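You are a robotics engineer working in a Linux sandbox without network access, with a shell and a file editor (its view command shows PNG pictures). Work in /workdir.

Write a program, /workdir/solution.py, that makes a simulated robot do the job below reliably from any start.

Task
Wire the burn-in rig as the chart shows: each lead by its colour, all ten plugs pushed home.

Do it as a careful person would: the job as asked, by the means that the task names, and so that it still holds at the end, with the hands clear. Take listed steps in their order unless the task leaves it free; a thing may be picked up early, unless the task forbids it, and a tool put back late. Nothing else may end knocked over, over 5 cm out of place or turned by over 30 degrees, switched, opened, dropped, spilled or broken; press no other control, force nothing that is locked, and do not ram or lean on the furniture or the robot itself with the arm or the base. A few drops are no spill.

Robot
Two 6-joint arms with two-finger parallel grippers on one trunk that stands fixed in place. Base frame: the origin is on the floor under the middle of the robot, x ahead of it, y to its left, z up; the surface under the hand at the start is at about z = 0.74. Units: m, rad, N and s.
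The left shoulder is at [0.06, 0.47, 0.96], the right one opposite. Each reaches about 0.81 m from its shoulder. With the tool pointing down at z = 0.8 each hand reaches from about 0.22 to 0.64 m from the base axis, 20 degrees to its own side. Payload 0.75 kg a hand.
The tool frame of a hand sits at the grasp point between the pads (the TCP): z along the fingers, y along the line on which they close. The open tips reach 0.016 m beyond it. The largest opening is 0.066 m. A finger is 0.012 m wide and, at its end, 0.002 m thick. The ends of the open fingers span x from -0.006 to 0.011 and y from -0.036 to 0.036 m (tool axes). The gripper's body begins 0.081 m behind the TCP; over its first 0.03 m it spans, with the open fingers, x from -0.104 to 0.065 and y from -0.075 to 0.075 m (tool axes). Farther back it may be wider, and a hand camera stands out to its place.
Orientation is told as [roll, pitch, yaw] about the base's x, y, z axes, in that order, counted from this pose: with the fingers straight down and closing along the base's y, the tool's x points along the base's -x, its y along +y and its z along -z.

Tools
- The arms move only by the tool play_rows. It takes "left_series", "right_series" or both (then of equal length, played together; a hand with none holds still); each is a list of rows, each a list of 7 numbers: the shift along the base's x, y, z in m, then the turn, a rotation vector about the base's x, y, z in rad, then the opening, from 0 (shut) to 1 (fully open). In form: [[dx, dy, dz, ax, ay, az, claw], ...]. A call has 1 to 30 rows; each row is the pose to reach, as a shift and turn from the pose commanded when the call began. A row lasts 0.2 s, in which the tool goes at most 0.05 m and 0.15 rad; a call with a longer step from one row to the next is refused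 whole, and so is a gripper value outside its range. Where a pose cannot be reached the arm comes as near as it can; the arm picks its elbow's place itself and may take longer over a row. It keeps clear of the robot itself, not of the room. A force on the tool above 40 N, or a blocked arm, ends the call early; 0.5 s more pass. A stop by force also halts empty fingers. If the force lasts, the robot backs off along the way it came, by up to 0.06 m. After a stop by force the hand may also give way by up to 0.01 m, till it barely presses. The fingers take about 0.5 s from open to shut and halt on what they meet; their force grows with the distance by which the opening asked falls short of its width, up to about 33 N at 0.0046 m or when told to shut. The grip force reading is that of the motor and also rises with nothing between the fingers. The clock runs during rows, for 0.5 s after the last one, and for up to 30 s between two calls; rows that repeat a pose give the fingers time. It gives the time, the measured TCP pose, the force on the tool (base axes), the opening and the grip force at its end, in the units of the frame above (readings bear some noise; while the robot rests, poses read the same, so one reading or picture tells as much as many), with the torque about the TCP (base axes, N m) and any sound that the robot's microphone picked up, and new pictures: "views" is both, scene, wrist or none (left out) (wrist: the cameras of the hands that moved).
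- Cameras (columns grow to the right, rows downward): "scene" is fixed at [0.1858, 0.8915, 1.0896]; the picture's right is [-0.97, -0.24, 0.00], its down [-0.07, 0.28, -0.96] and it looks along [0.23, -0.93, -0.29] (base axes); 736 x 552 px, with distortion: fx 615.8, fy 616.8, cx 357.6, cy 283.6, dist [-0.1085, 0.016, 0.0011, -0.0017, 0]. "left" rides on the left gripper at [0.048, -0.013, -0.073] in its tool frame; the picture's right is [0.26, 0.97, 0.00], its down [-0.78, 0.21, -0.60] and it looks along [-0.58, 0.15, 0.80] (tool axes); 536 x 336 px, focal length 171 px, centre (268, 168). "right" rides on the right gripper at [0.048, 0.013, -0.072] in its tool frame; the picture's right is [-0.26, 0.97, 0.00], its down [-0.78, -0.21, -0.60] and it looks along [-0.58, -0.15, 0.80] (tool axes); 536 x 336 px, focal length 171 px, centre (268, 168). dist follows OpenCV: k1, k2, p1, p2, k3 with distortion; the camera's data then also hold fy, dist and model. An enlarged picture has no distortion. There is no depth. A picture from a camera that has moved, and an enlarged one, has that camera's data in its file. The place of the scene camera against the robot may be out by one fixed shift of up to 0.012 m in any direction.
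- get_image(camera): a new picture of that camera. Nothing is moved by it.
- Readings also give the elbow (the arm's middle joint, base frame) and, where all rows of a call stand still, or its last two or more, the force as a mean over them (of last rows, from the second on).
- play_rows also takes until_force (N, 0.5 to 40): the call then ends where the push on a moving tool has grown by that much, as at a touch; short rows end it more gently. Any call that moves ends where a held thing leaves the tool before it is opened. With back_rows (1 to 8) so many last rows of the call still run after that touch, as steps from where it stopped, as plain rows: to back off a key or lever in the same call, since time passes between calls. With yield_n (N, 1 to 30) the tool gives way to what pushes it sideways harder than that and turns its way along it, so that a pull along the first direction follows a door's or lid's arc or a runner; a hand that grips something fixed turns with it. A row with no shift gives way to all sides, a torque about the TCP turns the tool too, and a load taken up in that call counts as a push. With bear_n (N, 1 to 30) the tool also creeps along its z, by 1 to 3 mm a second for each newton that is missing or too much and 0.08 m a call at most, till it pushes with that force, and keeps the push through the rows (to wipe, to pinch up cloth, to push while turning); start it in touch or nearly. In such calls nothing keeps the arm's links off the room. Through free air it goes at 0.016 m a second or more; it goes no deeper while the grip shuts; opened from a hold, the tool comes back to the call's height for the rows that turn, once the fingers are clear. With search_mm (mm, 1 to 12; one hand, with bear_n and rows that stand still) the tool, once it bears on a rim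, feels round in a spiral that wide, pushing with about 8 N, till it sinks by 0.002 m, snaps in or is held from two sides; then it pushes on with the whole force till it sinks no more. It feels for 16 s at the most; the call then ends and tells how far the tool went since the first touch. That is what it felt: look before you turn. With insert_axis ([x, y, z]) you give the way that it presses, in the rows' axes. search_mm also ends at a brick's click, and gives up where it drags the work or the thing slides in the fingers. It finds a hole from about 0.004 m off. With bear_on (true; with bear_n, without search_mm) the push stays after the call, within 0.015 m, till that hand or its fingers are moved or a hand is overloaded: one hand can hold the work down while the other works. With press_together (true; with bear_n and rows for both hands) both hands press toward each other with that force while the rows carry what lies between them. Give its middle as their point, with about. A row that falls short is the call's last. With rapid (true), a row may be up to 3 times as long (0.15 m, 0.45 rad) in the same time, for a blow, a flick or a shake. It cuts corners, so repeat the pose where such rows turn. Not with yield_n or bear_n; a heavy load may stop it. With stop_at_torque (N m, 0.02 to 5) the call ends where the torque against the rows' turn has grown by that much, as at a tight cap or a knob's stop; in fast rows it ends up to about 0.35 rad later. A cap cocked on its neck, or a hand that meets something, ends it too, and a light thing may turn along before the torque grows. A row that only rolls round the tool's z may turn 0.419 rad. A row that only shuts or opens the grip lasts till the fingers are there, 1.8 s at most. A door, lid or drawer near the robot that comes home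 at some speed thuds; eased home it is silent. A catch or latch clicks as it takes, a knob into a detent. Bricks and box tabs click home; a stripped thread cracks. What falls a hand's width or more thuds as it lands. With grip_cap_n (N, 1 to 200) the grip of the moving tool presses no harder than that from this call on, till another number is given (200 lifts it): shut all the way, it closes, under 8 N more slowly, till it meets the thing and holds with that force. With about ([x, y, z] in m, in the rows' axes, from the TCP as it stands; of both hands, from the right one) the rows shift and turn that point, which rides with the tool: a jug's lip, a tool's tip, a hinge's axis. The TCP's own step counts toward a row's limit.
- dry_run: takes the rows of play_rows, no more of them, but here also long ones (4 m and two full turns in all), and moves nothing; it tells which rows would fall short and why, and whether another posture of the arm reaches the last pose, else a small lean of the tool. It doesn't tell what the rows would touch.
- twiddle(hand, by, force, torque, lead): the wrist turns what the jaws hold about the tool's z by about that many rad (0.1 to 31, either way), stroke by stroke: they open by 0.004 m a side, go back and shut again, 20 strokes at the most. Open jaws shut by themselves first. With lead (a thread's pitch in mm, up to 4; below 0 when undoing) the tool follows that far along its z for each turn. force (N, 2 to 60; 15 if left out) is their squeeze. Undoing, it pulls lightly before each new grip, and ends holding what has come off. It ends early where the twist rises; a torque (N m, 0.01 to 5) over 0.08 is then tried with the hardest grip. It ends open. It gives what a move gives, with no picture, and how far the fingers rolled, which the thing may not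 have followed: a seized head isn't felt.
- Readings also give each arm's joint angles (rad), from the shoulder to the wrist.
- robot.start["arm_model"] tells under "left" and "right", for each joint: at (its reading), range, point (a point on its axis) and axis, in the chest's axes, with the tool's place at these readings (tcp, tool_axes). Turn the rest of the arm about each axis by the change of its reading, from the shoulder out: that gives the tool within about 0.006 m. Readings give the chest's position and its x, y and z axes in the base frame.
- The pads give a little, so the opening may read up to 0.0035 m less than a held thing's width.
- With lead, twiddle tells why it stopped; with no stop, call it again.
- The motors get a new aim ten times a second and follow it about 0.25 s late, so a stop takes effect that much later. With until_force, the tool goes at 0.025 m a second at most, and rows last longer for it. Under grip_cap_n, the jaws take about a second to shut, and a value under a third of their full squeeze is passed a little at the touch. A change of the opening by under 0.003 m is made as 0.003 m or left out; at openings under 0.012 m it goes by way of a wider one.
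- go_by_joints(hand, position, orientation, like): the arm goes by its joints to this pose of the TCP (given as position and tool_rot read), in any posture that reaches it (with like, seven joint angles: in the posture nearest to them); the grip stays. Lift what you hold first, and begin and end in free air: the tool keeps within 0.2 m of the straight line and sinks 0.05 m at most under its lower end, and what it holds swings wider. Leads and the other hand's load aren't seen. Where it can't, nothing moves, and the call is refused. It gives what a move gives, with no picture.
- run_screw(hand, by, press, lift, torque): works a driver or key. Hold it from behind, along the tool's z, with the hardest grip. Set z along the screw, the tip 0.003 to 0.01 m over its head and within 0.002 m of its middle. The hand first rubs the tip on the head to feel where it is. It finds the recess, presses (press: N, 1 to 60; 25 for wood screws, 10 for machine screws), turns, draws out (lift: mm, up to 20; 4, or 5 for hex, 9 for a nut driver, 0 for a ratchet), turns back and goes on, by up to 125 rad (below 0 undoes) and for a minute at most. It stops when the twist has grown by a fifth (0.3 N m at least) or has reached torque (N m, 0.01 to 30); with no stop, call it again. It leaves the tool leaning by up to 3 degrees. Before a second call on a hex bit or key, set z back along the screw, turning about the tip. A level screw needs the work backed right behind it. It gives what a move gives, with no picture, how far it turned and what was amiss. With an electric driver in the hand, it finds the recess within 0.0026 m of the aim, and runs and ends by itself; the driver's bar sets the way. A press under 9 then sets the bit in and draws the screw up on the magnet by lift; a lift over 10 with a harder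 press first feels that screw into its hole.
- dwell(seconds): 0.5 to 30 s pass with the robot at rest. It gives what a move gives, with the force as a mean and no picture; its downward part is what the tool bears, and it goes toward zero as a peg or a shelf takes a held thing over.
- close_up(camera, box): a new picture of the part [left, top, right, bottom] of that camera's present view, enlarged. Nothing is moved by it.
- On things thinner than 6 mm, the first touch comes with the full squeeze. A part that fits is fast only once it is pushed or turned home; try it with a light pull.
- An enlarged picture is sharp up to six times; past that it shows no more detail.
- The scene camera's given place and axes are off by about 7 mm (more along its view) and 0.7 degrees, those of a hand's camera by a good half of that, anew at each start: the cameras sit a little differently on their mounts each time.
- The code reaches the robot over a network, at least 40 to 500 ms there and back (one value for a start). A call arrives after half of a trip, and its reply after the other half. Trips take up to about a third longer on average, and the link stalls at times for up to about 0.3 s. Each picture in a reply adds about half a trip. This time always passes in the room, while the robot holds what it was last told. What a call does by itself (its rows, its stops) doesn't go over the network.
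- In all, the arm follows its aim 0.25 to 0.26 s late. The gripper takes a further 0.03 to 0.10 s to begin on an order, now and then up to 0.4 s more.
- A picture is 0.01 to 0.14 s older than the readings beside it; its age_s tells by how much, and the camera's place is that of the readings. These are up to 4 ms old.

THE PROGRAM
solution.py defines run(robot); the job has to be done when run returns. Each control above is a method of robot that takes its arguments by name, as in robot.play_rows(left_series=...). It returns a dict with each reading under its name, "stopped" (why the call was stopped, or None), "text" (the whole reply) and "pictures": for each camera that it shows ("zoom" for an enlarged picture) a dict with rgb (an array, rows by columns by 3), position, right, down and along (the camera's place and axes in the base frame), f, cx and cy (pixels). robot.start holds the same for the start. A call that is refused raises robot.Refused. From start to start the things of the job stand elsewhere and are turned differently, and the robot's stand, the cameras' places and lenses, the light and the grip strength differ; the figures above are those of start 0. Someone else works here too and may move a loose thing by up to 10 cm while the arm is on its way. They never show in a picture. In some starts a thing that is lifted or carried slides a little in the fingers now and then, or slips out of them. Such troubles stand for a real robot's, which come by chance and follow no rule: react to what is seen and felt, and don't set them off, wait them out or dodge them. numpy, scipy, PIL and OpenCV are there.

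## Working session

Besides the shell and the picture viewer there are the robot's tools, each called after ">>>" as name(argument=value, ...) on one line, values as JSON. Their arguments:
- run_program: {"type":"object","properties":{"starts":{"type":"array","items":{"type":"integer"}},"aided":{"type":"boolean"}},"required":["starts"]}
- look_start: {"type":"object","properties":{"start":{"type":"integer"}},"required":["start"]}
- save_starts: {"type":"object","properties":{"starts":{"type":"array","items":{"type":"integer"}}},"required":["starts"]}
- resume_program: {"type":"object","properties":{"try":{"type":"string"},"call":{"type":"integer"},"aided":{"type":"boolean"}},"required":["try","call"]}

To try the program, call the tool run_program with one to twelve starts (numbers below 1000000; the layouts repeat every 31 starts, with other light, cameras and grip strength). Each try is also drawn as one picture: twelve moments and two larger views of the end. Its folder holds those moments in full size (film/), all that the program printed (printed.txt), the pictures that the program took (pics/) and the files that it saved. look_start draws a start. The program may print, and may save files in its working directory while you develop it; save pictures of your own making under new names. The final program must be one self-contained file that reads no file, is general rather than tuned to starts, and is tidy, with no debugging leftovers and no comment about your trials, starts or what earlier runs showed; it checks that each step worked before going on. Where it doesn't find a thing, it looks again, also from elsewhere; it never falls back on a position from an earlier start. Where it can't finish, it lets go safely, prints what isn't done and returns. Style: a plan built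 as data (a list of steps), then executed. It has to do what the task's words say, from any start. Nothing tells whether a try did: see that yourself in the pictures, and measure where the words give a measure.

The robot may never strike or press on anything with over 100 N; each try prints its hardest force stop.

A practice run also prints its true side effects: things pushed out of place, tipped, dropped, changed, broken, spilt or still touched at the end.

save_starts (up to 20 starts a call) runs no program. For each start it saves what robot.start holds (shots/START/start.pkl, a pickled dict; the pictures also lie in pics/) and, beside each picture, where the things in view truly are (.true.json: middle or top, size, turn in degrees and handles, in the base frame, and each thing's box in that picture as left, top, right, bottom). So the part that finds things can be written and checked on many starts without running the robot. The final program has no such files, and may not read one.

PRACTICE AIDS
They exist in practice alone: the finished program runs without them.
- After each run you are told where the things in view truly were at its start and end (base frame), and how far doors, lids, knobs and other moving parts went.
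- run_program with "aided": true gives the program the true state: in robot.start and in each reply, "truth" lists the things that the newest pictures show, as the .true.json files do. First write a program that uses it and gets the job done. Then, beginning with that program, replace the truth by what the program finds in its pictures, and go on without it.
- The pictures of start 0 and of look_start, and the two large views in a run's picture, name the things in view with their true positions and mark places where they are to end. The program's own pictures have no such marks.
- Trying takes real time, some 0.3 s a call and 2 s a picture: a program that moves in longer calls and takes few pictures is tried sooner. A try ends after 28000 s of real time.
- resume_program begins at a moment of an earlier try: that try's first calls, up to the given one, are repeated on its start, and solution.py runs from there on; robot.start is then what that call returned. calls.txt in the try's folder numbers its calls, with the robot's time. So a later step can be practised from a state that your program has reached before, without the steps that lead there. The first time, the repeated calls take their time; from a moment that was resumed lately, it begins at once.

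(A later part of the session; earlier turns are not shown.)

```bash
cd /workdir; cat src/h_job.py
```

```text
from g_plan import *
# ---------------------------------------------------------------- the job

CLEAR_HEIGHT = 0.14
CARRY_HEIGHT = 0.085
SNAG_FORCE = 24
# A plug that jams in its socket comes free when it is rocked, so all but the first pushes rock it a little.
ROCKS = 0.05 * np.array([Y, -Y, X, -X, Z, -Z])
PUSHES = [*zip((4, 8, 12, 15), np.zeros((4, 3))), *zip(np.linspace(16, 33, 18), itertools.cycle(ROCKS))]
PLUG_BOX = corners([-0.05, -0.022, -0.012], [0.02, 0.022, 0.012])


def viewpoint(arm, target, distance, heading, lean):
    """The tool's pose for which the target lies amid the part of the picture that the fingers leave clear."""
    axes = tool_axes(heading, lean)
    return pose(target - axes @ (arm.seat[:3, 3] + distance * unit(np.array([-0.16, 0, 1]))), axes)


def raised(frame, height):
    return shifted(frame, max(0, height - frame[2, 3]) * Z)


class Job:
    def __init__(self, robot):
        self.arms = [Arm(robot, side) for side in ('left', 'right')]
        self.calibration = Calibration(self.arms)
        self.busy = None
        self.chart, self.seated, self.plugs = {}, {}, []
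        self.cords = {colour: np.zeros(MAP_SIZE, np.float32) for colour in TINTS}
        self.fresh = np.zeros(MAP_SIZE, bool)

    # ------------------------------------------------------------ moving about

    def park(self, arm):
        arm.travel(arm.base @ pose([0.3, 0.45 * arm.sign, 1.0], tool_axes(0)),
                   rise=CLEAR_HEIGHT - arm.tool[2, 3] if arm is self.busy else 0)
        self.busy = None if arm is self.busy else self.busy
        return True

    def withdraw(self, arm):
        if arm.opening == 0:
            self.set_free(arm, min(FULL_GAP, arm.gap + 8 * MM))
        return self.park(arm)

    def go(self, arm, target, height=CLEAR_HEIGHT, pace=0.04):
        """Rise, go across and come down to the target, once the other arm is out of the way; a load stops at a snag."""
        if self.busy not in (None, arm):
            self.park(self.busy)
        self.busy, start = arm, arm.tool
        while height < 0.2:
            step = step_between(raised(start, height), raised(target, height))
            if all(clearance(arm, nudged(raised(start, height), part * step), arm.gap, ()) > 5 * MM
                   for part in np.linspace(0, 1, 12)):
                break
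            height += 0.015
        guard = {'until_force': SNAG_FORCE} if arm.opening == 0 else {}
        return arm.travel(raised(target, height), target, rise=height - start[2, 3], pace=pace, **guard)

    def lower(self, arm, target):
        """Come down between the fingers to the target or to a touch; how far above the target the tool then is."""
        up = upward(target)
        arm.settle(shifted(target, 17 * MM * up), 0.8 * MM, 6)
        for _ in range(6):
            miss = step_between(arm.tool, target)
            above = -miss[:3] @ up
            if above < 1 * MM:
                break
            depth, force = (above - 4 * MM, 12) if above > 9 * MM else (above + 1.5 * MM, 4)
            free = arm.shift(0.6 * (miss + slide(above * up)) - slide(depth * up), 5 * MM, rest=0, until_force=force)
            if not free and (arm.tool - target)[:3, 3] @ up > above - 1 * MM:
                break
        return (arm.tool - target)[:3, 3] @ up

    # ------------------------------------------------------------ knowing where the hands are

    def sight(self, arm, pictures):
        """Correct the calibration by the rig's print in these pictures."""
        pivot = arm.tool[:3, 3]
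        unhidden = past_fingers(arm.seat, arm.gap, carry(inverse(arm.camera), RIG_EDGES[0]))
        camera, information, share = sight_rig(pictures, arm.camera, pivot, self.calibration.doubt(arm, pivot), unhidden)
        trace('sight', share, step_between(arm.camera, camera, pivot) / MM)  # DEV
        if share > 0.55:
            self.calibration.add_sighting(arm, camera, information, pivot)
        return share > 0.55

    def find_camera(self, arm):
        """Measure how the camera sits on the hand, from the fingers in its picture."""
        for y in (0.25, 0.35, 0.15):
            self.go(arm, arm.base @ pose([0.33, y * arm.sign, 0.86], tool_axes(1.3 * arm.sign, -0.1)), 0)
            views = []
            for gap in (20 * MM, FULL_GAP):
                arm.grip(gap)
                views.append((arm.look(), arm.gap))
            seat, information, agreeing = find_seat(views, arm.stated_seat)
            trace('seat', agreeing, step_between(arm.stated_seat, seat) / MM)  # DEV
            if agreeing > 100:
                self.calibration.add_seat(arm, seat, loosened(information, 2))
                return True
        return False

    def find_rig(self, arm):
        """Find the rig by the source's label, then sight its print from several sides."""
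        pivot, doubt = np.array([0.03, 0, RIG_TOP]), np.diag(np.array([0.004, 0.004, 0.008, 0.035, 0.035, 0.025]) ** 2)
        for y, distance, lean in ((0.02, 0.3, 0.5), (0.1, 0.34, 0.4), (-0.06, 0.36, 0.55)):
            self.go(arm, arm.base @ viewpoint(arm, np.array([0.52, y * arm.sign, 0.8]), distance, 0, lean), 0)
            wide, in_base = arm.look(), inverse(arm.base) @ arm.camera
            rig, _ = search_rig(wide, in_base)
            pictures = [wide, arm.zoom(carry(arm.base @ rig, corners([0, -0.11, 0.03], [0.11, 0.11, RIG_TOP])))]
            camera, share = inverse(rig) @ in_base, 0.0
            for _ in range(3):
                unhidden = past_fingers(arm.seat, arm.gap, carry(inverse(camera), RIG_EDGES[0]))
                camera, information, share = sight_rig(pictures, camera, pivot, doubt, unhidden)
            trace('lock', share)  # DEV
            if share > 0.75:
                break
        else:
            return False
        if not self.calibration.sightings:
            self.calibration.place_rig(rig)
        self.calibration.add_sighting(arm, camera, loosened(information, 25), pivot)
        sighted = 0
        for y, distance, heading, lean in ((0.03, 0.17, -0.3, 0.6), (0.25, 0.16, 0.1, 0.5), (0.2, 0.2, 0.9, 0.3)):
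            self.go(arm, viewpoint(arm, np.array([0, y * arm.sign, 0.045]), distance, heading * arm.sign, lean), 0)
            sighted += self.sight(arm, [arm.look()])
        return sighted >= 2

    # ------------------------------------------------------------ looking for plugs

    def free_plugs(self, view, floor):
        """The plugs in a view that lie on this floor, leaving out those that are home."""
        eye = view.camera[:3, 3]
        return [plug for plug in find_plugs(view, list(TINTS), floor) if not any(
            np.linalg.norm(np.cross(socket_place(socket) + MIDDLE - eye, unit(plug.middle - eye))) < 0.012
            for socket, colour in self.seated.items() if colour == plug.colour)]

    def look_down(self, y, x=0.355, on_boxes=False):
        """Look at a strip of the table from above, and note the plugs and cords in it."""
        target = np.array([x, np.clip(carry(inverse(self.arms[0].base), y * Y)[1], -0.55, 0.55), TABLE])
        arm = self.busy if self.busy and abs(target[1]) < 0.06 else self.arms[int(target[1] < 0)]
        arm.opening = FULL_GAP
        self.go(arm, arm.base @ viewpoint(arm, target, 0.42, 1.57 * arm.sign, -0.16))
        picture = arm.zoom(carry(arm.base, target + np.outer([-0.2, 0.2], X) + 0.08 * on_boxes * X))
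        self.sight(arm, [picture])
        view = View(arm, picture)
        maps, seen = table_maps(view)
        for colour, strength in maps.items():
            self.cords[colour][seen] = strength[seen] > 0.6
        self.fresh |= seen
        plugs = self.free_plugs(view, 0.0) + (self.free_plugs(view, RIG_TOP) if on_boxes else [])
        for plug in plugs:
            self.plugs = [known for known in self.plugs if known.colour != plug.colour
                          or np.linalg.norm(known.middle - plug.middle) > 0.03] + [plug]
        return plugs

    def sweep(self, ys, enough, **options):
        for y in ys:
            if enough():
                break
            self.look_down(y, **options)

    def survey(self, arm):
        """Look over the arm's half of the table."""
        middle = carry(arm.base, [0.355, 0, TABLE])[1]
        self.sweep(middle + arm.sign * np.array([0.05, 0.18, 0.31, 0.44]), lambda: False)
        return True

    def find(self, colour, count):
        """Search the whole table, and then the boxes' tops, until so many free plugs of the colour are known."""
        def enough():
            return sum(plug.colour == colour for plug in self.plugs) >= count

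        side = self.busy.sign if self.busy else 1
        self.sweep(side * np.arange(0.55, -0.56, -0.11), enough, x=0.39, on_boxes=True)
        self.sweep(side * np.arange(-0.5, 0.51, 0.125), enough, x=0.3)
        return enough()

    def complete_survey(self):
        return all([self.find(colour, 2) for colour in self.chart])

    def open_work(self):
        """The (colour, socket, plug's place) of the plugs that are not yet home, in the order of work."""
        if self.seated:
            for colour, sockets in self.chart.items():
                self.plugs = [plug for plug in self.plugs if plug.colour != colour]
                self.find(colour, sum(socket not in self.seated for socket in sockets))
        return wiring_order({colour: [socket for socket in sockets if socket not in self.seated]
                             for colour, sockets in self.chart.items()}, self.plugs)

    def locate(self, colour, place):
        """The free plug of this colour that lies nearest the place where it was last seen, or None."""
        self.plugs = [plug for plug in self.plugs if plug.colour != colour]
        if place is not None:
            for shift in (0, 0.1, -0.1):
                self.look_down(place[1] + shift, on_boxes=place[2] > 0.05)
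                near = [plug for plug in self.plugs if plug.colour == colour and np.linalg.norm(plug.middle - place) < 0.15]
                if near:
                    return min(near, key=lambda plug: np.linalg.norm(plug.middle - place))
        self.find(colour, 2 - list(self.seated.values()).count(colour))
        return min((plug for plug in self.plugs if plug.colour == colour), default=None,
                   key=lambda plug: 0 if place is None else np.linalg.norm(plug.middle - place))

    def clutter(self, colour):
        return np.max([cord for other, cord in self.cords.items() if other != colour], 0)

    def measure_held(self, arm, colour, held):
        """How the plug sits in the fingers, as its frame in the tool's, or None if it isn't made out."""
        guess = arm.tool @ held
        view = View(arm, arm.zoom(carry(guess, PLUG_BOX)))
        doubt = np.diag(np.square([2 * MM, 0.7 * MM, 2 * MM, 0.05 if shape_of(colour) is FLAT else 0.001, 0.1, 0.05]))
        best = None, 0.0
        for pitch, along, up in sorted(itertools.product((0, 0.25, -0.25, 0.5, -0.5), (0, 6, -6), (0, 5, -5)),
                                       key=lambda slip: np.abs(slip) @ [24, 1, 1.2]):
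            slipped = guess @ nudged(np.eye(4), np.r_[along * MM, 0, up * MM, 0, pitch, 0], MIDDLE)
            best = max(best, view.fit_plug(colour, slipped, doubt, 25), key=lambda fit: fit[1])
            if best[1] > 0.8:
                break
        trace('held', best[1], best[0] is not None and step_between(np.eye(4), inverse(guess) @ best[0]) / MM)  # DEV
        return inverse(arm.tool) @ best[0] if best[1] > 0.55 else None

    def at_socket(self, colour, socket):
        """Look at a socket from above; the plug that sticks in it, or None."""
        home, across = seated_frame(socket), carry(inverse(self.arms[0].base), socket_place(socket))[1]
        arm = self.busy if self.busy and abs(across) < 0.05 else self.arms[int(across < 0)]
        arm.opening = FULL_GAP
        doubt = np.diag(np.square([2 * MM, MM, MM, 0.03, 0.06, 0.06]))
        for lean in (0.1, 0.4):
            self.go(arm, viewpoint(arm, carry(home, MIDDLE), 0.2, 0, lean), 0.12)
            view = View(arm, arm.zoom(carry(home, PLUG_BOX)))
            frame, share = max((view.fit_plug(colour, shifted(home, -out * X), doubt) for out in (0, 5 * MM)),
                               key=lambda fit: fit[1])
            trace('at socket', socket, share, step_between(home, frame) / MM)  # DEV
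            if share > 0.65 and (abs(frame[:3, 3] - home[:3, 3]) < [10 * MM, 3 * MM, 5 * MM]).all():
                return Plug(colour, frame, share)
        return None

    def check(self, colour, socket):
        """Whether the plug that snapped into this socket is still home."""
        plug = self.at_socket(colour, socket) if socket in self.seated else None
        if plug is None or plug.frame[0, 3] < SEATED[0] - 2.5 * MM:
            self.seated.pop(socket, None)
        return socket in self.seated

    # ------------------------------------------------------------ the chart

    def look_at_chart(self, arm, region):
        """Find the chart in this region, then read what an enlarged picture shows of it."""
        picture = arm.zoom(region)
        layouts = [(len(chart_labels(picture, *layout)), layout[1]) for layout in chart_layouts(picture)]
        if not layouts:
            return {}
        outline = cv2.perspectiveTransform(CHART_OUTLINE[None], max(layouts, key=lambda layout: layout[0])[1])[0]
        picture = arm.zoom(carry(arm.camera, picture.rays(outline)))
        return max((chart_labels(picture, *layout) for layout in chart_layouts(picture)), key=len, default={})

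    def read_chart(self, arm):
        """Read the chart from one place after another until two readings agree on each label, or on all but one."""
        votes = {place: collections.Counter() for place in itertools.product(TINTS, (0, 1))}
        arm.opening = FULL_GAP
        for (distance, lean), y in itertools.product(((0.5, 0.85), (0.44, 0.72), (0.5, 1.0)), (-0.03, 0.07, -0.13, 0.17, -0.23)):
            middle = np.array([0.32, y, 0.115])
            self.go(arm, viewpoint(arm, middle, distance, -0.3 * arm.sign, lean), 0)
            for place, socket in self.look_at_chart(arm, middle + corners([-0.14, -0.3, -0.15], [0.1, 0.3, 0.12])).items():
                votes[place][socket] += 1
            named = {place: socket for place, count in votes.items() for socket, times in count.most_common(1) if times > 1}
            unnamed = [socket for socket in SOCKETS if socket not in named.values()]
            trace('chart', len(named), sum(map(len, votes.values())))  # DEV
            if len(unnamed) == len(votes) - len(named) <= 1:
                self.chart = {colour: [named.get((colour, end)) or unnamed[0] for end in (0, 1)] for colour in TINTS}
                return True
        return False

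    # ------------------------------------------------------------ handling plugs

    def holds(self, arm, grip):
        return max(1 * MM, 0.7 * grip.width - 3 * MM) < arm.gap < grip.width + (1 if grip.direct else 2.5) * MM

    def let_go(self, arm, opening):
        arm.grip(opening)
        arm.shift(slide(0.03 * unit(upward(arm.tool) - arm.tool[:3, 2])))
        self.fresh[:] = False

    def set_free(self, arm, opening):
        """Let go of what is held, close to the table unless it is at a socket."""
        if arm.gap > 1 * MM and arm.tool[0, 3] < -0.035 and arm.tool[2, 3] > 0.025:
            arm.shift(slide((0.018 - arm.tool[2, 3]) * Z), 0.01, until_force=12)
        self.let_go(arm, opening)

    def look_closely(self, plug, grip):
        """Hover over the lying plug, turned for the grip, and see it anew; None if it is no longer there."""
        arm, axes = grip.arm, grip.tool[:3, :3]
        hover = pose(plug.middle + 0.085 * Z - 0.05 * axes[:, 2] * [1, 1, 0], axes)
        while clearance(arm, hover, FULL_GAP, self.seated) < 8 * MM and hover[2, 3] < 0.2:
            hover = shifted(hover, 0.01 * Z)
        arm.opening = FULL_GAP
        if not self.go(arm, hover):
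            return None
        seen = fit_lying_plug(View(arm, arm.zoom(carry(plug.frame, PLUG_BOX * [1.5, 2, 1]))), plug, (4, 2))
        trace('close', seen.share, (seen.middle - plug.middle) / MM, seen.middle[2] / MM, seen.heading - plug.heading, seen.pitch, seen.roll)  # DEV
        return seen if seen.share > 0.72 else None

    def pick(self, grip):
        """Take the plug with this grip; whether it is held.

        A rolled hand bears on the table a little, so that its lower finger stays down as it closes.
        """
        arm, up = grip.arm, upward(grip.tool)
        arm.opening = grip.opening
        self.go(arm, shifted(grip.tool, 0.022 * up), grip.tool[2, 3] + 0.06, 0.02)
        above = self.lower(arm, grip.tool)
        trace('lowered', step_between(grip.tool, arm.tool) / MM)  # DEV
        if above < max(3 * MM, grip.depth + 2 * MM):
            sink = min((grip.opening - grip.width) / 2 * abs(grip.tool[2, 1]) / up[2], grip.reach - grip.depth + above)
            if sink > 1.5 * MM:
                arm.shift(slide(-sink * up))
                arm.grip(grip.width + 6 * MM)
            grip.frame = grip.frame @ inverse(grip.tool) @ arm.tool
            arm.grip(0)
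            trace('gripped', arm.gap / MM, sink / MM, step_between(grip.tool, arm.tool) / MM)  # DEV
            if self.holds(arm, grip):
                return True
        self.let_go(arm, grip.opening)
        return False

    def lay_down(self, grip, frame, height=CARRY_HEIGHT):
        """Lay the held plug at this frame, or else back where it was; about where it then lies, also if it slips."""
        arm = grip.arm
        for target in ([] if frame is None else [grip.laying(frame)]) + [grip.tool]:
            if self.holds(arm, grip) and self.go(arm, shifted(target, 0.022 * upward(target)), height, 0.02):
                self.lower(arm, shifted(target, 2 * MM * Z))
                break
        trace('laid', arm.gap / MM, step_between(target, arm.tool) / MM)  # DEV
        place = carry(arm.tool @ inverse(grip.frame), MIDDLE) * [1, 1, 0]
        self.set_free(arm, grip.opening)
        return place

    def tug(self, errand, end):
        """Draw a lead by its cord so that the plug near this end comes out into the open; where to look for it then."""
        colour, anchor = errand.colour, self.other_end(errand.colour, end)
        if end is not None:
            self.sweep([end[1] - math.copysign(0.13, end[1] - anchor[1]), end[1]], lambda: False)
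        stretches = cord_stretches(colour, self.cords[colour])
        if end is None and stretches:
            end = max((stretch.middle for stretch in stretches), key=lambda place: np.linalg.norm(place - anchor))
        grip = errand.best_grip(cord_grips(self.arms, stretches, end), self.clutter(colour))
        frame = tugging_place(grip, end, anchor, self.seated) if grip else None
        trace('TUG', len(stretches), end, grip and (grip.tool[:3, 3] / MM, grip.info), frame is not None and frame[:3, 3] / MM)  # DEV
        if frame is not None and self.pick(grip):
            end = (end + self.lay_down(grip, frame, 0.045)) / 2
            errand.failed_grips.clear()
        elif grip:
            errand.failed_grips += [grip.kind]
        return end

    def probe(self, arm, colour, held, home, tag):  # DEV
        pivot, wide = arm.tool[:3, 3], arm.look()  # DEV
        unhidden = past_fingers(arm.seat, arm.gap, carry(inverse(arm.camera), RIG_EDGES[0]))  # DEV
        camera, _, share = sight_rig([wide], arm.camera, pivot, np.diag(np.square([0.002] * 3 + [0.02] * 3)), unhidden)  # DEV
        now = self.measure_held(arm, colour, held)  # DEV
        if now is not None: trace('PROBE', tag, share, 'flex', step_between(arm.camera, camera, pivot) / MM, 'plug', step_between(home, camera @ inverse(arm.seat) @ now) / MM)  # DEV

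    def insert(self, grip, colour, socket):
        """Carry the held plug to the socket and push it home; whether it snapped in."""
        arm, home, nose = grip.arm, seated_frame(socket), shape_of(colour).nose_length
        held = inverse(grip.frame)
        ahead = unit(held[:3, 0] * [1, 0, 1])
        held = pose(held[:3, 3] * [1, 0, 1], np.c_[ahead, Y, np.cross(ahead, Y)])

        def before(distance, height=0.0):
            return shifted(home @ inverse(held), [-distance, 0, height])

        if not self.go(arm, before(0.045, 0.012), CARRY_HEIGHT, 0.025):
            return False
        for _ in range(3):
            for distance in (0.03, 0.018):
                self.sight(arm, [arm.look()])
                held = self.measure_held(arm, colour, held) if self.holds(arm, grip) else None
                if held is None:
                    return False
                grip.frame = inverse(held)
                if not can_insert(arm, grip.frame, grip.width + 4 * MM, socket, self.seated, -1 * MM, 0.08):
                    trace('cannot', clearance(arm, home @ grip.frame, grip.width + 4 * MM, self.seated) / MM, arm.joints_for(home @ grip.frame))  # DEV
                    return False
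                arm.settle(before(distance), 1.5 * MM)
            for distance in nose + np.array([6, 4, 2.5, 1.5, 0.5, -0.5, -1.5, -2.5, -3.5]) * MM:
                arm.shift(0.9 * step_between(arm.tool, before(distance)))
                trace('near', distance / MM, step_between(home, arm.tool @ held) / MM, arm.force)  # DEV
            entered = arm.tool[:3, 3]
            if arm.push(PUSHES, lambda: self.holds(arm, grip)
                        and (abs(arm.tool[:3, 3] - entered) < [14 * MM, 4 * MM, 4 * MM]).all()):
                trace('snap', step_between(home, arm.tool @ held) / MM)  # DEV
                return True
            trace('no snap', step_between(home, arm.tool @ held) / MM)  # DEV
            self.probe(arm, colour, held, home, 'out')  # DEV
            arm.shift(slide(-0.03 * X), 0.01)
        return False

    def other_end(self, colour, place):
        """Where the lead's other plug is, for one at this place; the middle of the table if that isn't known."""
        ends = [socket_place(name) for name, seated in self.seated.items() if seated == colour]
        ends += [plug.middle for plug in self.plugs
                 if plug.colour == colour and (place is None or np.linalg.norm(plug.middle - place) > 0.03)]
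        return ends[0] if ends else np.array([-0.12, 0, 0])

    def place_for(self, errand, plug, grip, looks):
        """Where to lay a plug that can't go straight into its socket, with so many fresh looks at the place."""
        anchor = self.other_end(plug.colour, plug.middle)
        tether = max(0.3, np.linalg.norm(plug.middle - anchor), np.linalg.norm(socket_place(errand.socket) - anchor) + 0.06)
        for left in range(looks, -1, -1):
            frame = errand.best_place(plug, grip, self.clutter(plug.colour), anchor, tether)
            if frame is None or not left or sample(np.uint8(self.fresh), cells(carry(frame, PLUG_BOX))[None]).all():
                return frame
            self.look_down(frame[1, 3])

    def choose_grip(self, errand, plug):
        """A grip on a lying plug, made out from close by with the hand turned for it, and the plug; or None."""
        posture = None
        for _ in range(4):
            grip = errand.best_grip([*direct_grips(self.arms, plug), *moving_grips(self.arms, plug)],
                                    self.clutter(plug.colour), posture)
            if grip is None or grip.posture == posture:
                return grip, plug
            if not grip.direct:
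                self.place_for(errand, plug, grip, 2 * (posture is None))
            posture, seen = grip.posture, self.look_closely(plug, grip)
            if seen is None:
                trace('NOT PICKED', False)  # DEV
                errand.failed_grips.append(grip.kind)
                break
            plug = seen
        return None, plug

    def plug_in(self, colour, socket, place):
        """Bring the plug of this colour that was last seen at the place into the socket; whether it is home."""
        errand = Errand(self.arms, colour, socket, self.seated)
        for _ in range(12):
            trace('TRY', colour, socket)  # DEV
            near = place is not None and np.linalg.norm((place - socket_place(socket) - MIDDLE)[:2]) < 0.02
            sticking = self.at_socket(colour, socket) if near else None
            plug, grip = sticking or self.locate(colour, place), None
            if sticking:
                grip = errand.best_grip(direct_grips(self.arms, plug), np.zeros(MAP_SIZE))
            elif plug and len(errand.failed_grips) % 4 < 3:
                grip, plug = self.choose_grip(errand, plug)
            place = plug.middle if plug else None
            if grip is None:
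                trace('NO GRIP', plug and (plug.middle / MM, math.degrees(plug.heading), plug.pitch, plug.roll))  # DEV
                place = place if sticking else self.tug(errand, place)
                continue
            trace('GRIP', plug.middle / MM, math.degrees(plug.heading), plug.pitch, plug.roll, grip.info)  # DEV
            spot = None if grip.direct else self.place_for(errand, plug, grip, 0)
            if not (grip.direct or spot is not None) or not self.pick(grip):
                trace('NOT PICKED', True)  # DEV
                errand.failed_grips.append(grip.kind)
                continue
            if sticking:
                grip.arm.shift(slide(-0.03 * X), 0.01)
            if grip.direct and self.insert(grip, colour, socket):
                self.let_go(grip.arm, grip.width + 8 * MM)
                self.seated[socket] = colour
                trace('SEATED', socket)  # DEV
                return True
            if grip.direct:
                trace('INSERT FAILED', grip.arm.gap / MM)  # DEV
                errand.failed_arms.append(grip.arm)
                spot = self.place_for(errand, plug, grip, 0) if self.holds(grip.arm, grip) else None
            place = self.lay_down(grip, spot)
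            errand.tried_places.append(place)
            errand.failed_grips.clear()
        return False
```

```bash
cd /workdir; cat src/c_arm.py src/d_hand.py src/z_run.py
```

```text
from b_rig import *
# ---------------------------------------------------------------- arms

JOINTS = [0, 1, 3, 4, 5, 6]
FULL_GAP = 66 * MM
# What is unknown of an arm: six joint offsets, a shift of its readings, and the seat of its camera.
ARM_SPREAD = np.r_[0.025, 0.012, 0.012, 0.06, 0.04, 0.06, [1.5 * MM] * 3, [6 * MM] * 3, [0.008] * 3]
# The joints' stiffness in N m to the radian, and how far the first may lag before the arm counts as blocked.
STIFFNESS = np.array([74, 200, 200, 25, 47, 15])
LONGEST_LAG = 0.114
SIGHTING_NOISE = np.diag([(0.3 * MM) ** 2] * 3 + [0.002 ** 2] * 3)


def loosened(information, times=1):
    """The information that is left once the noise of a sighting is allowed for."""
    return np.linalg.solve(np.eye(6) + information @ SIGHTING_NOISE * times, information)


def twists(axes, points, pivot):
    """The steps about the pivot that unit turns about these lines make, as columns."""
    return np.c_[np.cross(axes, pivot - points), axes].T


class Arm:
    """One arm.  Its poses are the true ones in the rig's frame, unless they are called read or commanded."""

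    def __init__(self, robot, side):
        self.robot, self.side, self.sign = robot, side, 1 if side == 'left' else -1
        model, chest = robot.start['arm_model'][side], pose(robot.start['chest position'])
        self.axes = unit(np.array(model['axis'], float)[JOINTS])
        self.points = carry(chest, np.array(model['point'])[JOINTS])
        self.zero = np.array(model['at'])[JOINTS]
        self.limits = np.array(model['range'])[JOINTS]
        self.flange = chest @ pose(model['tcp'], Rotation.from_matrix(np.transpose(model['tool_axes'])).as_matrix())
        self.span = np.linalg.norm(self.points[[2, 4]] - self.points[[1, 2]], axis=1).sum()
        self.errors = np.zeros(len(ARM_SPREAD))
        self.base = np.eye(4)
        self.take(robot.start)
        self.command, self.opening = self.read, FULL_GAP
        self.lens = Picture(robot.start['pictures'][side])
        self.stated_seat = inverse(self.read) @ self.lens.stated
        self.table = np.full(3, 150.0)

    def take(self, reply):
        axes = Rotation.from_euler('xyz', reply[self.side + '_tool_rot']).as_matrix() @ tool_axes(0)
        self.read = pose(reply[self.side + '_position'], axes)
        self.joints = np.array(reply[self.side + '_joint angles'])[JOINTS]
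        self.gap = reply[self.side + '_finger_gap']
        self.force = np.array(reply.get(self.side + '_mean force', reply[self.side + '_wrist_force']))
        self.heard_snap = 'snap' in str(reply.get('heard'))
        self.reply = reply

    def chain(self, joints):
        """The joints' axes, points on them, and the tool, in the base frame."""
        frame, axes, points = np.eye(4), [], []
        for axis, point, angle in zip(self.axes, self.points, joints - self.zero):
            axes.append(frame[:3, :3] @ axis)
            points.append(carry(frame, point))
            spin = turn(axis * angle)
            frame = frame @ pose(point - spin @ point, spin)
        return np.array(axes), np.array(points), frame @ self.flange

    def true_tool(self, joints, read):
        correction = self.chain(joints + self.errors[:6])[2] @ inverse(self.chain(joints)[2])
        return self.base @ shifted(correction @ read, self.errors[6:9])

    @property
    def tool(self):
        return self.true_tool(self.joints, self.read)

    @property
    def seat(self):
        return nudged(self.stated_seat, self.errors[9:])

    @property
    def camera(self):
        return self.tool @ self.seat

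    def wrist(self, tool):
        """The wrist's place from the shoulder, for a pose of the tool in the base frame."""
        return carry(tool @ inverse(self.flange), self.points[4]) - self.points[1]

    def leashed(self, goal):
        """A goal in the base frame, drawn toward the shoulder as far as keeps the elbow bent."""
        wrist = self.wrist(goal)
        return shifted(goal, -unit(wrist) * max(0, np.linalg.norm(wrist) - self.span + 18 * MM))

    def joints_for(self, target, exact=True):
        """What the joints read when the tool is at the target (or, if not exact, stretched toward it), or None."""
        wanted = shifted(inverse(self.base) @ target, -self.errors[6:9])
        goal = self.leashed(wanted)
        if exact and not np.allclose(goal, wanted):
            return None
        bearing = heading_of(self.wrist(goal))
        joints = self.zero.copy()
        joints[0] += (bearing - heading_of(self.points[4] - self.points[1])) * self.axes[0, 2]
        joints[5] = wrapped(heading_of(goal[:3, 1]) - math.pi / 2 - bearing) * self.sign
        for _ in range(30):
            axes, points, tool = self.chain(joints)
            miss = step_between(tool, goal)
            if abs(miss).max() < 2e-5:
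                inside = (joints > self.limits[:, 0] + 0.1) & (joints < self.limits[:, 1] - 0.1)
                return joints - self.errors[:6] if inside.all() else None
            slopes = twists(axes, points, tool[:3, 3])
            step = np.linalg.solve(slopes.T @ slopes + 1e-5 * np.eye(6), slopes.T @ miss)
            joints += step / max(1.0, abs(step).max() / 0.4)
        return None

    def play(self, commands, rest=1, **options):
        """Run through the commanded poses and stay at the last one for some rows; False if it was stopped."""
        commands = list(commands) + commands[-1:] * rest
        for first in range(0, len(commands), 20):
            part = commands[first:first + 20]
            rows = [[*map(float, step_between(self.command, command)), self.opening / FULL_GAP] for command in part]
            self.take(self.robot.play_rows(**{self.side + '_series': rows}, **options))
            self.command = part[-1]
            if self.reply['stopped'] or any('out of reach' in key for key in self.reply):
                self.command = self.read
                return False
        return True

    def line(self, start, end, pace):
        step = step_between(start, end)
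        count = max(1, math.ceil(np.linalg.norm(step[:3]) / pace), math.ceil(np.linalg.norm(step[3:]) / 0.13))
        return [nudged(start, step * (row + 1) / count) for row in range(count)]

    def travel(self, *targets, rise=0.0, pace=0.04, **options):
        """Rise, then go through the targets on straight lines, turning the way that the joints allow."""
        self.command = nudged(self.command, 0.3 * step_between(self.command, self.read))
        commands, start = self.line(self.command, shifted(self.command, max(0, rise) * Z), pace), self.joints
        for target in targets:
            end = self.joints_for(target, exact=False)
            if end is None:
                return False
            origin, goal = commands[-1][:3, 3], self.chain(end)[2][:3, 3]
            count = 1 + int(abs(end - start).max() / 1.5)
            for part in np.arange(1, count + 1) / count:
                axes = self.chain(start + (end - start) * part)[2][:3, :3]
                commands += self.line(commands[-1], pose(origin + (goal - origin) * part, axes), pace)
            start = end
        return self.play([self.leashed(command) for command in commands], rest=2, **options)

    def shift(self, step, pace=0.02, **options):
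        """Move the commanded pose by a step in the rig's frame."""
        change = (np.reshape(step, (2, 3)) @ self.base[:3, :3]).ravel()
        return self.play(self.line(self.command, nudged(self.command, change), pace), **options)

    def settle(self, target, within=1.0 * MM, tries=4):
        """Correct the command until the soft joints have brought the tool to the target."""
        for _ in range(tries):
            miss = step_between(self.tool, target)
            if np.linalg.norm(miss[:3]) < within and np.linalg.norm(miss[3:]) < within / 0.06:
                return True
            if not self.shift(0.85 * miss):
                return False
        return False

    def push(self, pushes, in_line):
        """Push along the rig's x with one (force, rocking turn) after another while in_line() holds; whether it snapped.

        A plain shift of the command would press mostly sideways, as the arm is far stiffer along itself than across.
        So each joint is strained by its share of the force, which is eased where the first joint would lag too far.
        """
        ahead, across = self.base[0, :3], -self.sign * self.base[1, :3]
        start, command, joints = self.read, self.command, self.joints
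        axes, points, tool = self.chain(joints)
        slopes = twists(axes, points, tool[:3, 3])
        trim, advance, snapped = np.zeros(6), np.zeros(3), False
        for force, rock in pushes:
            rock = rock @ self.base[:3, :3]
            motion = np.linalg.solve(slopes, np.r_[advance + np.cross(16 * MM * ahead, rock), rock])
            for ease in np.arange(0, 30, 0.5):
                wanted = (force - 0.6 * ease) * ahead + (2 + 0.4 * ease) * across
                strain = (slide(wanted) + trim) @ slopes / STIFFNESS
                goal = self.chain(joints + motion + strain)[2] @ inverse(tool) @ command
                if abs(heading_of(self.wrist(goal)) - heading_of(self.wrist(self.read))) < LONGEST_LAG:
                    break
            going = self.play(self.line(self.command, goal, 0.012), rest=3)
            moved, snapped = step_between(start, self.read), self.heard_snap
            trace('push', force, ease, moved / MM, self.force, trim, self.gap / MM, self.reply.get('heard'), str(self.reply['stopped'])[26:70])  # DEV
            if not going:
                return snapped
            advance = ahead * (moved[:3] @ ahead)
            trim += np.r_[0.3 * (wanted + self.force), 4 * (rock - moved[3:])]
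            if snapped or not in_line():
                break
        self.play(self.line(self.command, shifted(command, advance), 0.015))
        return snapped or self.heard_snap

    def grip(self, gap):
        self.opening = gap
        return self.play([self.command], rest=4)

    def look(self):
        reply = self.robot.get_image(camera=self.side)
        return Picture(reply['pictures'][self.side])

    def zoom(self, points):
        """An enlarged picture of the part of the wide one that holds the points."""
        lens = self.lens
        pixels = np.clip(lens.pixels(carry(inverse(self.camera), points)), 0, lens.size)
        low, high = pixels.min(0) - 4, pixels.max(0) + 4
        half = lens.size / 2 * np.clip(((high - low) / lens.size).max(), 1 / 6, 1)
        middle = np.clip((low + high) / 2, half, lens.size - half)
        reply = self.robot.close_up(camera=self.side, box=[*map(float, middle - half), *map(float, middle + half)])
        return Picture(reply['pictures']['zoom'])


class Calibration:
    """Where the rig stands and how each arm misreads itself, fitted to all sightings of the rig's print."""

    def __init__(self, arms):
        self.arms, self.sightings = arms, []
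        self.values = np.zeros(4 + len(arms) * len(ARM_SPREAD))
        self.prior = np.diag(np.r_[1, 1, 3 * MM, 1, np.tile(ARM_SPREAD, len(arms))] ** -2.0)
        self.pull = np.zeros(len(self.values))
        self.covariance = np.linalg.inv(self.prior)
        self.spread_out()

    def columns(self, arm):
        return 4 + len(ARM_SPREAD) * self.arms.index(arm) + np.arange(len(ARM_SPREAD))

    def spread_out(self):
        for arm in self.arms:
            arm.base = inverse(pose(self.values[:3] + TABLE * Z, turn(self.values[3] * Z)))
            arm.errors = self.values[self.columns(arm)]

    def place_rig(self, rig):
        self.values[:4] = [*rig[:2, 3], 0, heading_of(rig[:3, 0])]
        self.spread_out()

    def predict(self, arm, joints, read, pivot):
        """The camera's pose, and how it moves about the pivot with each unknown."""
        tool = arm.true_tool(joints, read)
        camera, spin = tool @ arm.seat, arm.base[:3, :3]
        axes, points, _ = arm.chain(joints + arm.errors[:6])
        slopes = np.zeros((6, len(self.values)))
        slopes[:3, :3], slopes[:, 3:4] = -spin, twists(-Z[None], np.zeros(3), pivot)
        slopes[:, self.columns(arm)] = np.c_[
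            twists(axes @ spin.T, carry(arm.base, points), pivot), np.r_[spin, np.zeros((3, 3))],
            np.r_[tool[:3, :3], np.zeros((3, 3))], twists(tool[:3, :3].T, camera[:3, 3], pivot)]
        return camera, slopes

    def doubt(self, arm, pivot):
        slopes = self.predict(arm, arm.joints, arm.read, pivot)[1]
        return slopes @ self.covariance @ slopes.T + SIGHTING_NOISE

    def add_sighting(self, arm, camera, information, pivot):
        self.sightings.append((arm, arm.joints, arm.read, camera, loosened(information), pivot))
        self.refit()

    def add_seat(self, arm, seat, information):
        columns = self.columns(arm)[9:]
        self.prior[np.ix_(columns, columns)] += information
        self.pull[columns] += information @ step_between(arm.stated_seat, seat)
        self.refit()

    def refit(self):
        for _ in range(3):
            normal, push = self.prior.copy(), self.pull - self.prior @ self.values
            for arm, joints, read, seen, information, pivot in self.sightings:
                camera, slopes = self.predict(arm, joints, read, pivot)
                miss = step_between(camera, seen, pivot)
                weight = information / (1 + miss @ information @ miss / 30)
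                normal += slopes.T @ weight @ slopes
                push += slopes.T @ weight @ miss
            self.covariance = np.linalg.inv(normal)
            self.values += self.covariance @ push
            self.spread_out()
from c_arm import *
# ---------------------------------------------------------------- the fingers in the picture

# A finger's outline as its camera sees it: forward edge, tip, rear edge.  Tool axes, y outward from the pad, mm.
FINGER_OUTLINE = np.array([[-23.5, 6.3, -45], [-0.7, -0.2, 16], [9.2, 0.25, 17.4], [17.8, 23.2, -30]])


def finger_edges(gap):
    """Points on both fingers' outlines, their directions, and a point inside the finger for each."""
    points, tangents, cores = [], [], []
    for side in (1, -1):
        corners = (FINGER_OUTLINE * MM + gap / 2 * Y) * [1, side, 1]
        for start, end, count in zip(corners, corners[1:], (24, 6, 24)):
            points.append(start + (end - start) * np.linspace(0.1, 0.9, count)[:, None])
            tangents += [unit(end - start)] * count
            cores += [corners.mean(0)] * count
    return np.concatenate(points), np.array(tangents), np.array(cores)


def finger_lines(picture, seat, gap):
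    points, tangents, cores = finger_edges(gap)
    pixels, ahead, inside = (picture.pixels(carry(inverse(seat), p)) for p in (points, points + MM * tangents, cores))
    normals = unit(ahead - pixels)[:, ::-1] * [1, -1]
    return points, pixels, normals * np.sign((normals * (pixels - inside)).sum(1))[:, None]


def measure_fingers(views, seat, reach):
    for picture, gap in views:
        points, pixels, normals = finger_lines(picture, seat, gap)
        offsets, found = nearest_edges(picture.grey, pixels, normals, max(1.5, reach * picture.focal / 0.08), 25)
        found &= picture.shows(carry(inverse(seat), points), 3)
        yield picture, points[found], normals[found], offsets[found], np.full(found.sum(), 0.3)


def find_seat(views, stated):
    """Where the camera truly sits on the tool, from pictures of the fingers against the table."""
    shifts = np.mgrid[-14:15:2, -14:15:2, -14:15:2].reshape(3, -1).T * MM
    score = np.zeros(len(shifts))
    for picture, gap in views:
        points, _, normals = finger_lines(picture, stated, gap)
        pixels = picture.pixels(carry(inverse(stated), points - shifts[:, None]))
        smooth = cv2.GaussianBlur(picture.grey, (0, 0), 1.5)
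        score += np.clip(sample(smooth, pixels + 3 * normals) - sample(smooth, pixels - 3 * normals), 0, 80).sum(1)
    seat = shifted(stated, shifts[np.argmax(score)])
    return fit_camera(seat, seat[:3, 3], np.diag(ARM_SPREAD[9:] ** -2.0),
                      lambda camera, reach: measure_fingers(views, camera, reach), np.array([2.5, 1.5, 1, 0.7]) * MM)


def finger_bounds(height):
    """A finger's cross-section so far above its tip: front and rear x, and inner and outer y from its pad."""
    return -0.7 * MM - 0.375 * height, 9.2 * MM + 0.2 * height, 0.1 * height, 2 * MM + 0.46 * height


def past_fingers(seat, gap, local):
    """Which of the far points, given in the camera's axes, can be seen past the fingers."""
    x, y, z = carry(seat, unit(local)[:, None] * np.arange(30, 115, 4)[:, None] * MM).T
    height, margin = 16.5 * MM - z, 2.5 * MM
    front, rear, inner, outer = finger_bounds(height)
    y = abs(y) - gap / 2
    return ~((height > -margin) & (x > front - margin) & (x < rear + margin)
             & (y > inner - margin) & (y < outer + margin)).any(0)
from h_job import *
# ---------------------------------------------------------------- the plan

Step = collections.namedtuple('Step', 'text action arguments vital')


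def preparing_steps(job):
    steps = [Step(f'move the {arm.side} arm aside', job.park, (arm,), True) for arm in job.arms]
    for arm in job.arms:
        steps += [Step(f'find the {arm.side} camera on its hand', job.find_camera, (arm,), True),
                  Step(f'find the rig with the {arm.side} hand', job.find_rig, (arm,), True),
                  Step(f'look over the {arm.side} half of the table', job.survey, (arm,), True)]
    return steps + [Step('read the chart', job.read_chart, (job.arms[1],), True),
                    Step('find all plugs', job.complete_survey, (), False)]


def wiring_steps(job):
    """Put in the plugs that are not home, then look at every socket."""
    steps = [Step(f'plug the {colour} lead into {socket}', job.plug_in, (colour, socket, place), False)
             for colour, socket, place in job.open_work()]
    colours = {socket: colour for colour, sockets in job.chart.items() for socket in sockets}
    return steps + [Step(f'see the {colours[socket]} plug home in {socket}', job.check, (colours[socket], socket), False)
                    for socket in SOCKETS]


def leaving_steps(job):
    return [Step(f'clear the {arm.side} hand', job.withdraw, (arm,), False) for arm in job.arms]


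def execute(robot, steps):
    """Carry out the steps, up to the first vital one that fails; the texts of those that failed."""
    failures = []
    for step in steps:
        try:
            done = step.action(*step.arguments)
        except robot.Refused as refusal:
            print(f'Refused while trying to {step.text}: {refusal}')
            return failures + [step.text]
        if not done:
            trace('FAILED', step.text)  # DEV
            failures.append(step.text)
            if step.vital:
                break
    return failures


def run(robot):
    robot = Recorder(robot)  # DEV
    job = Job(robot)
    robot.job = job  # DEV
    failures = execute(robot, preparing_steps(job))
    for _ in range(3 if job.chart else 0):
        failures = execute(robot, wiring_steps(job))
        if not failures:
            break
    failures += execute(robot, leaving_steps(job))
    for text in failures:
        print('Not done:', text)
    print(f'{len(job.seated)} of {len(SOCKETS)} plugs are home.')
```

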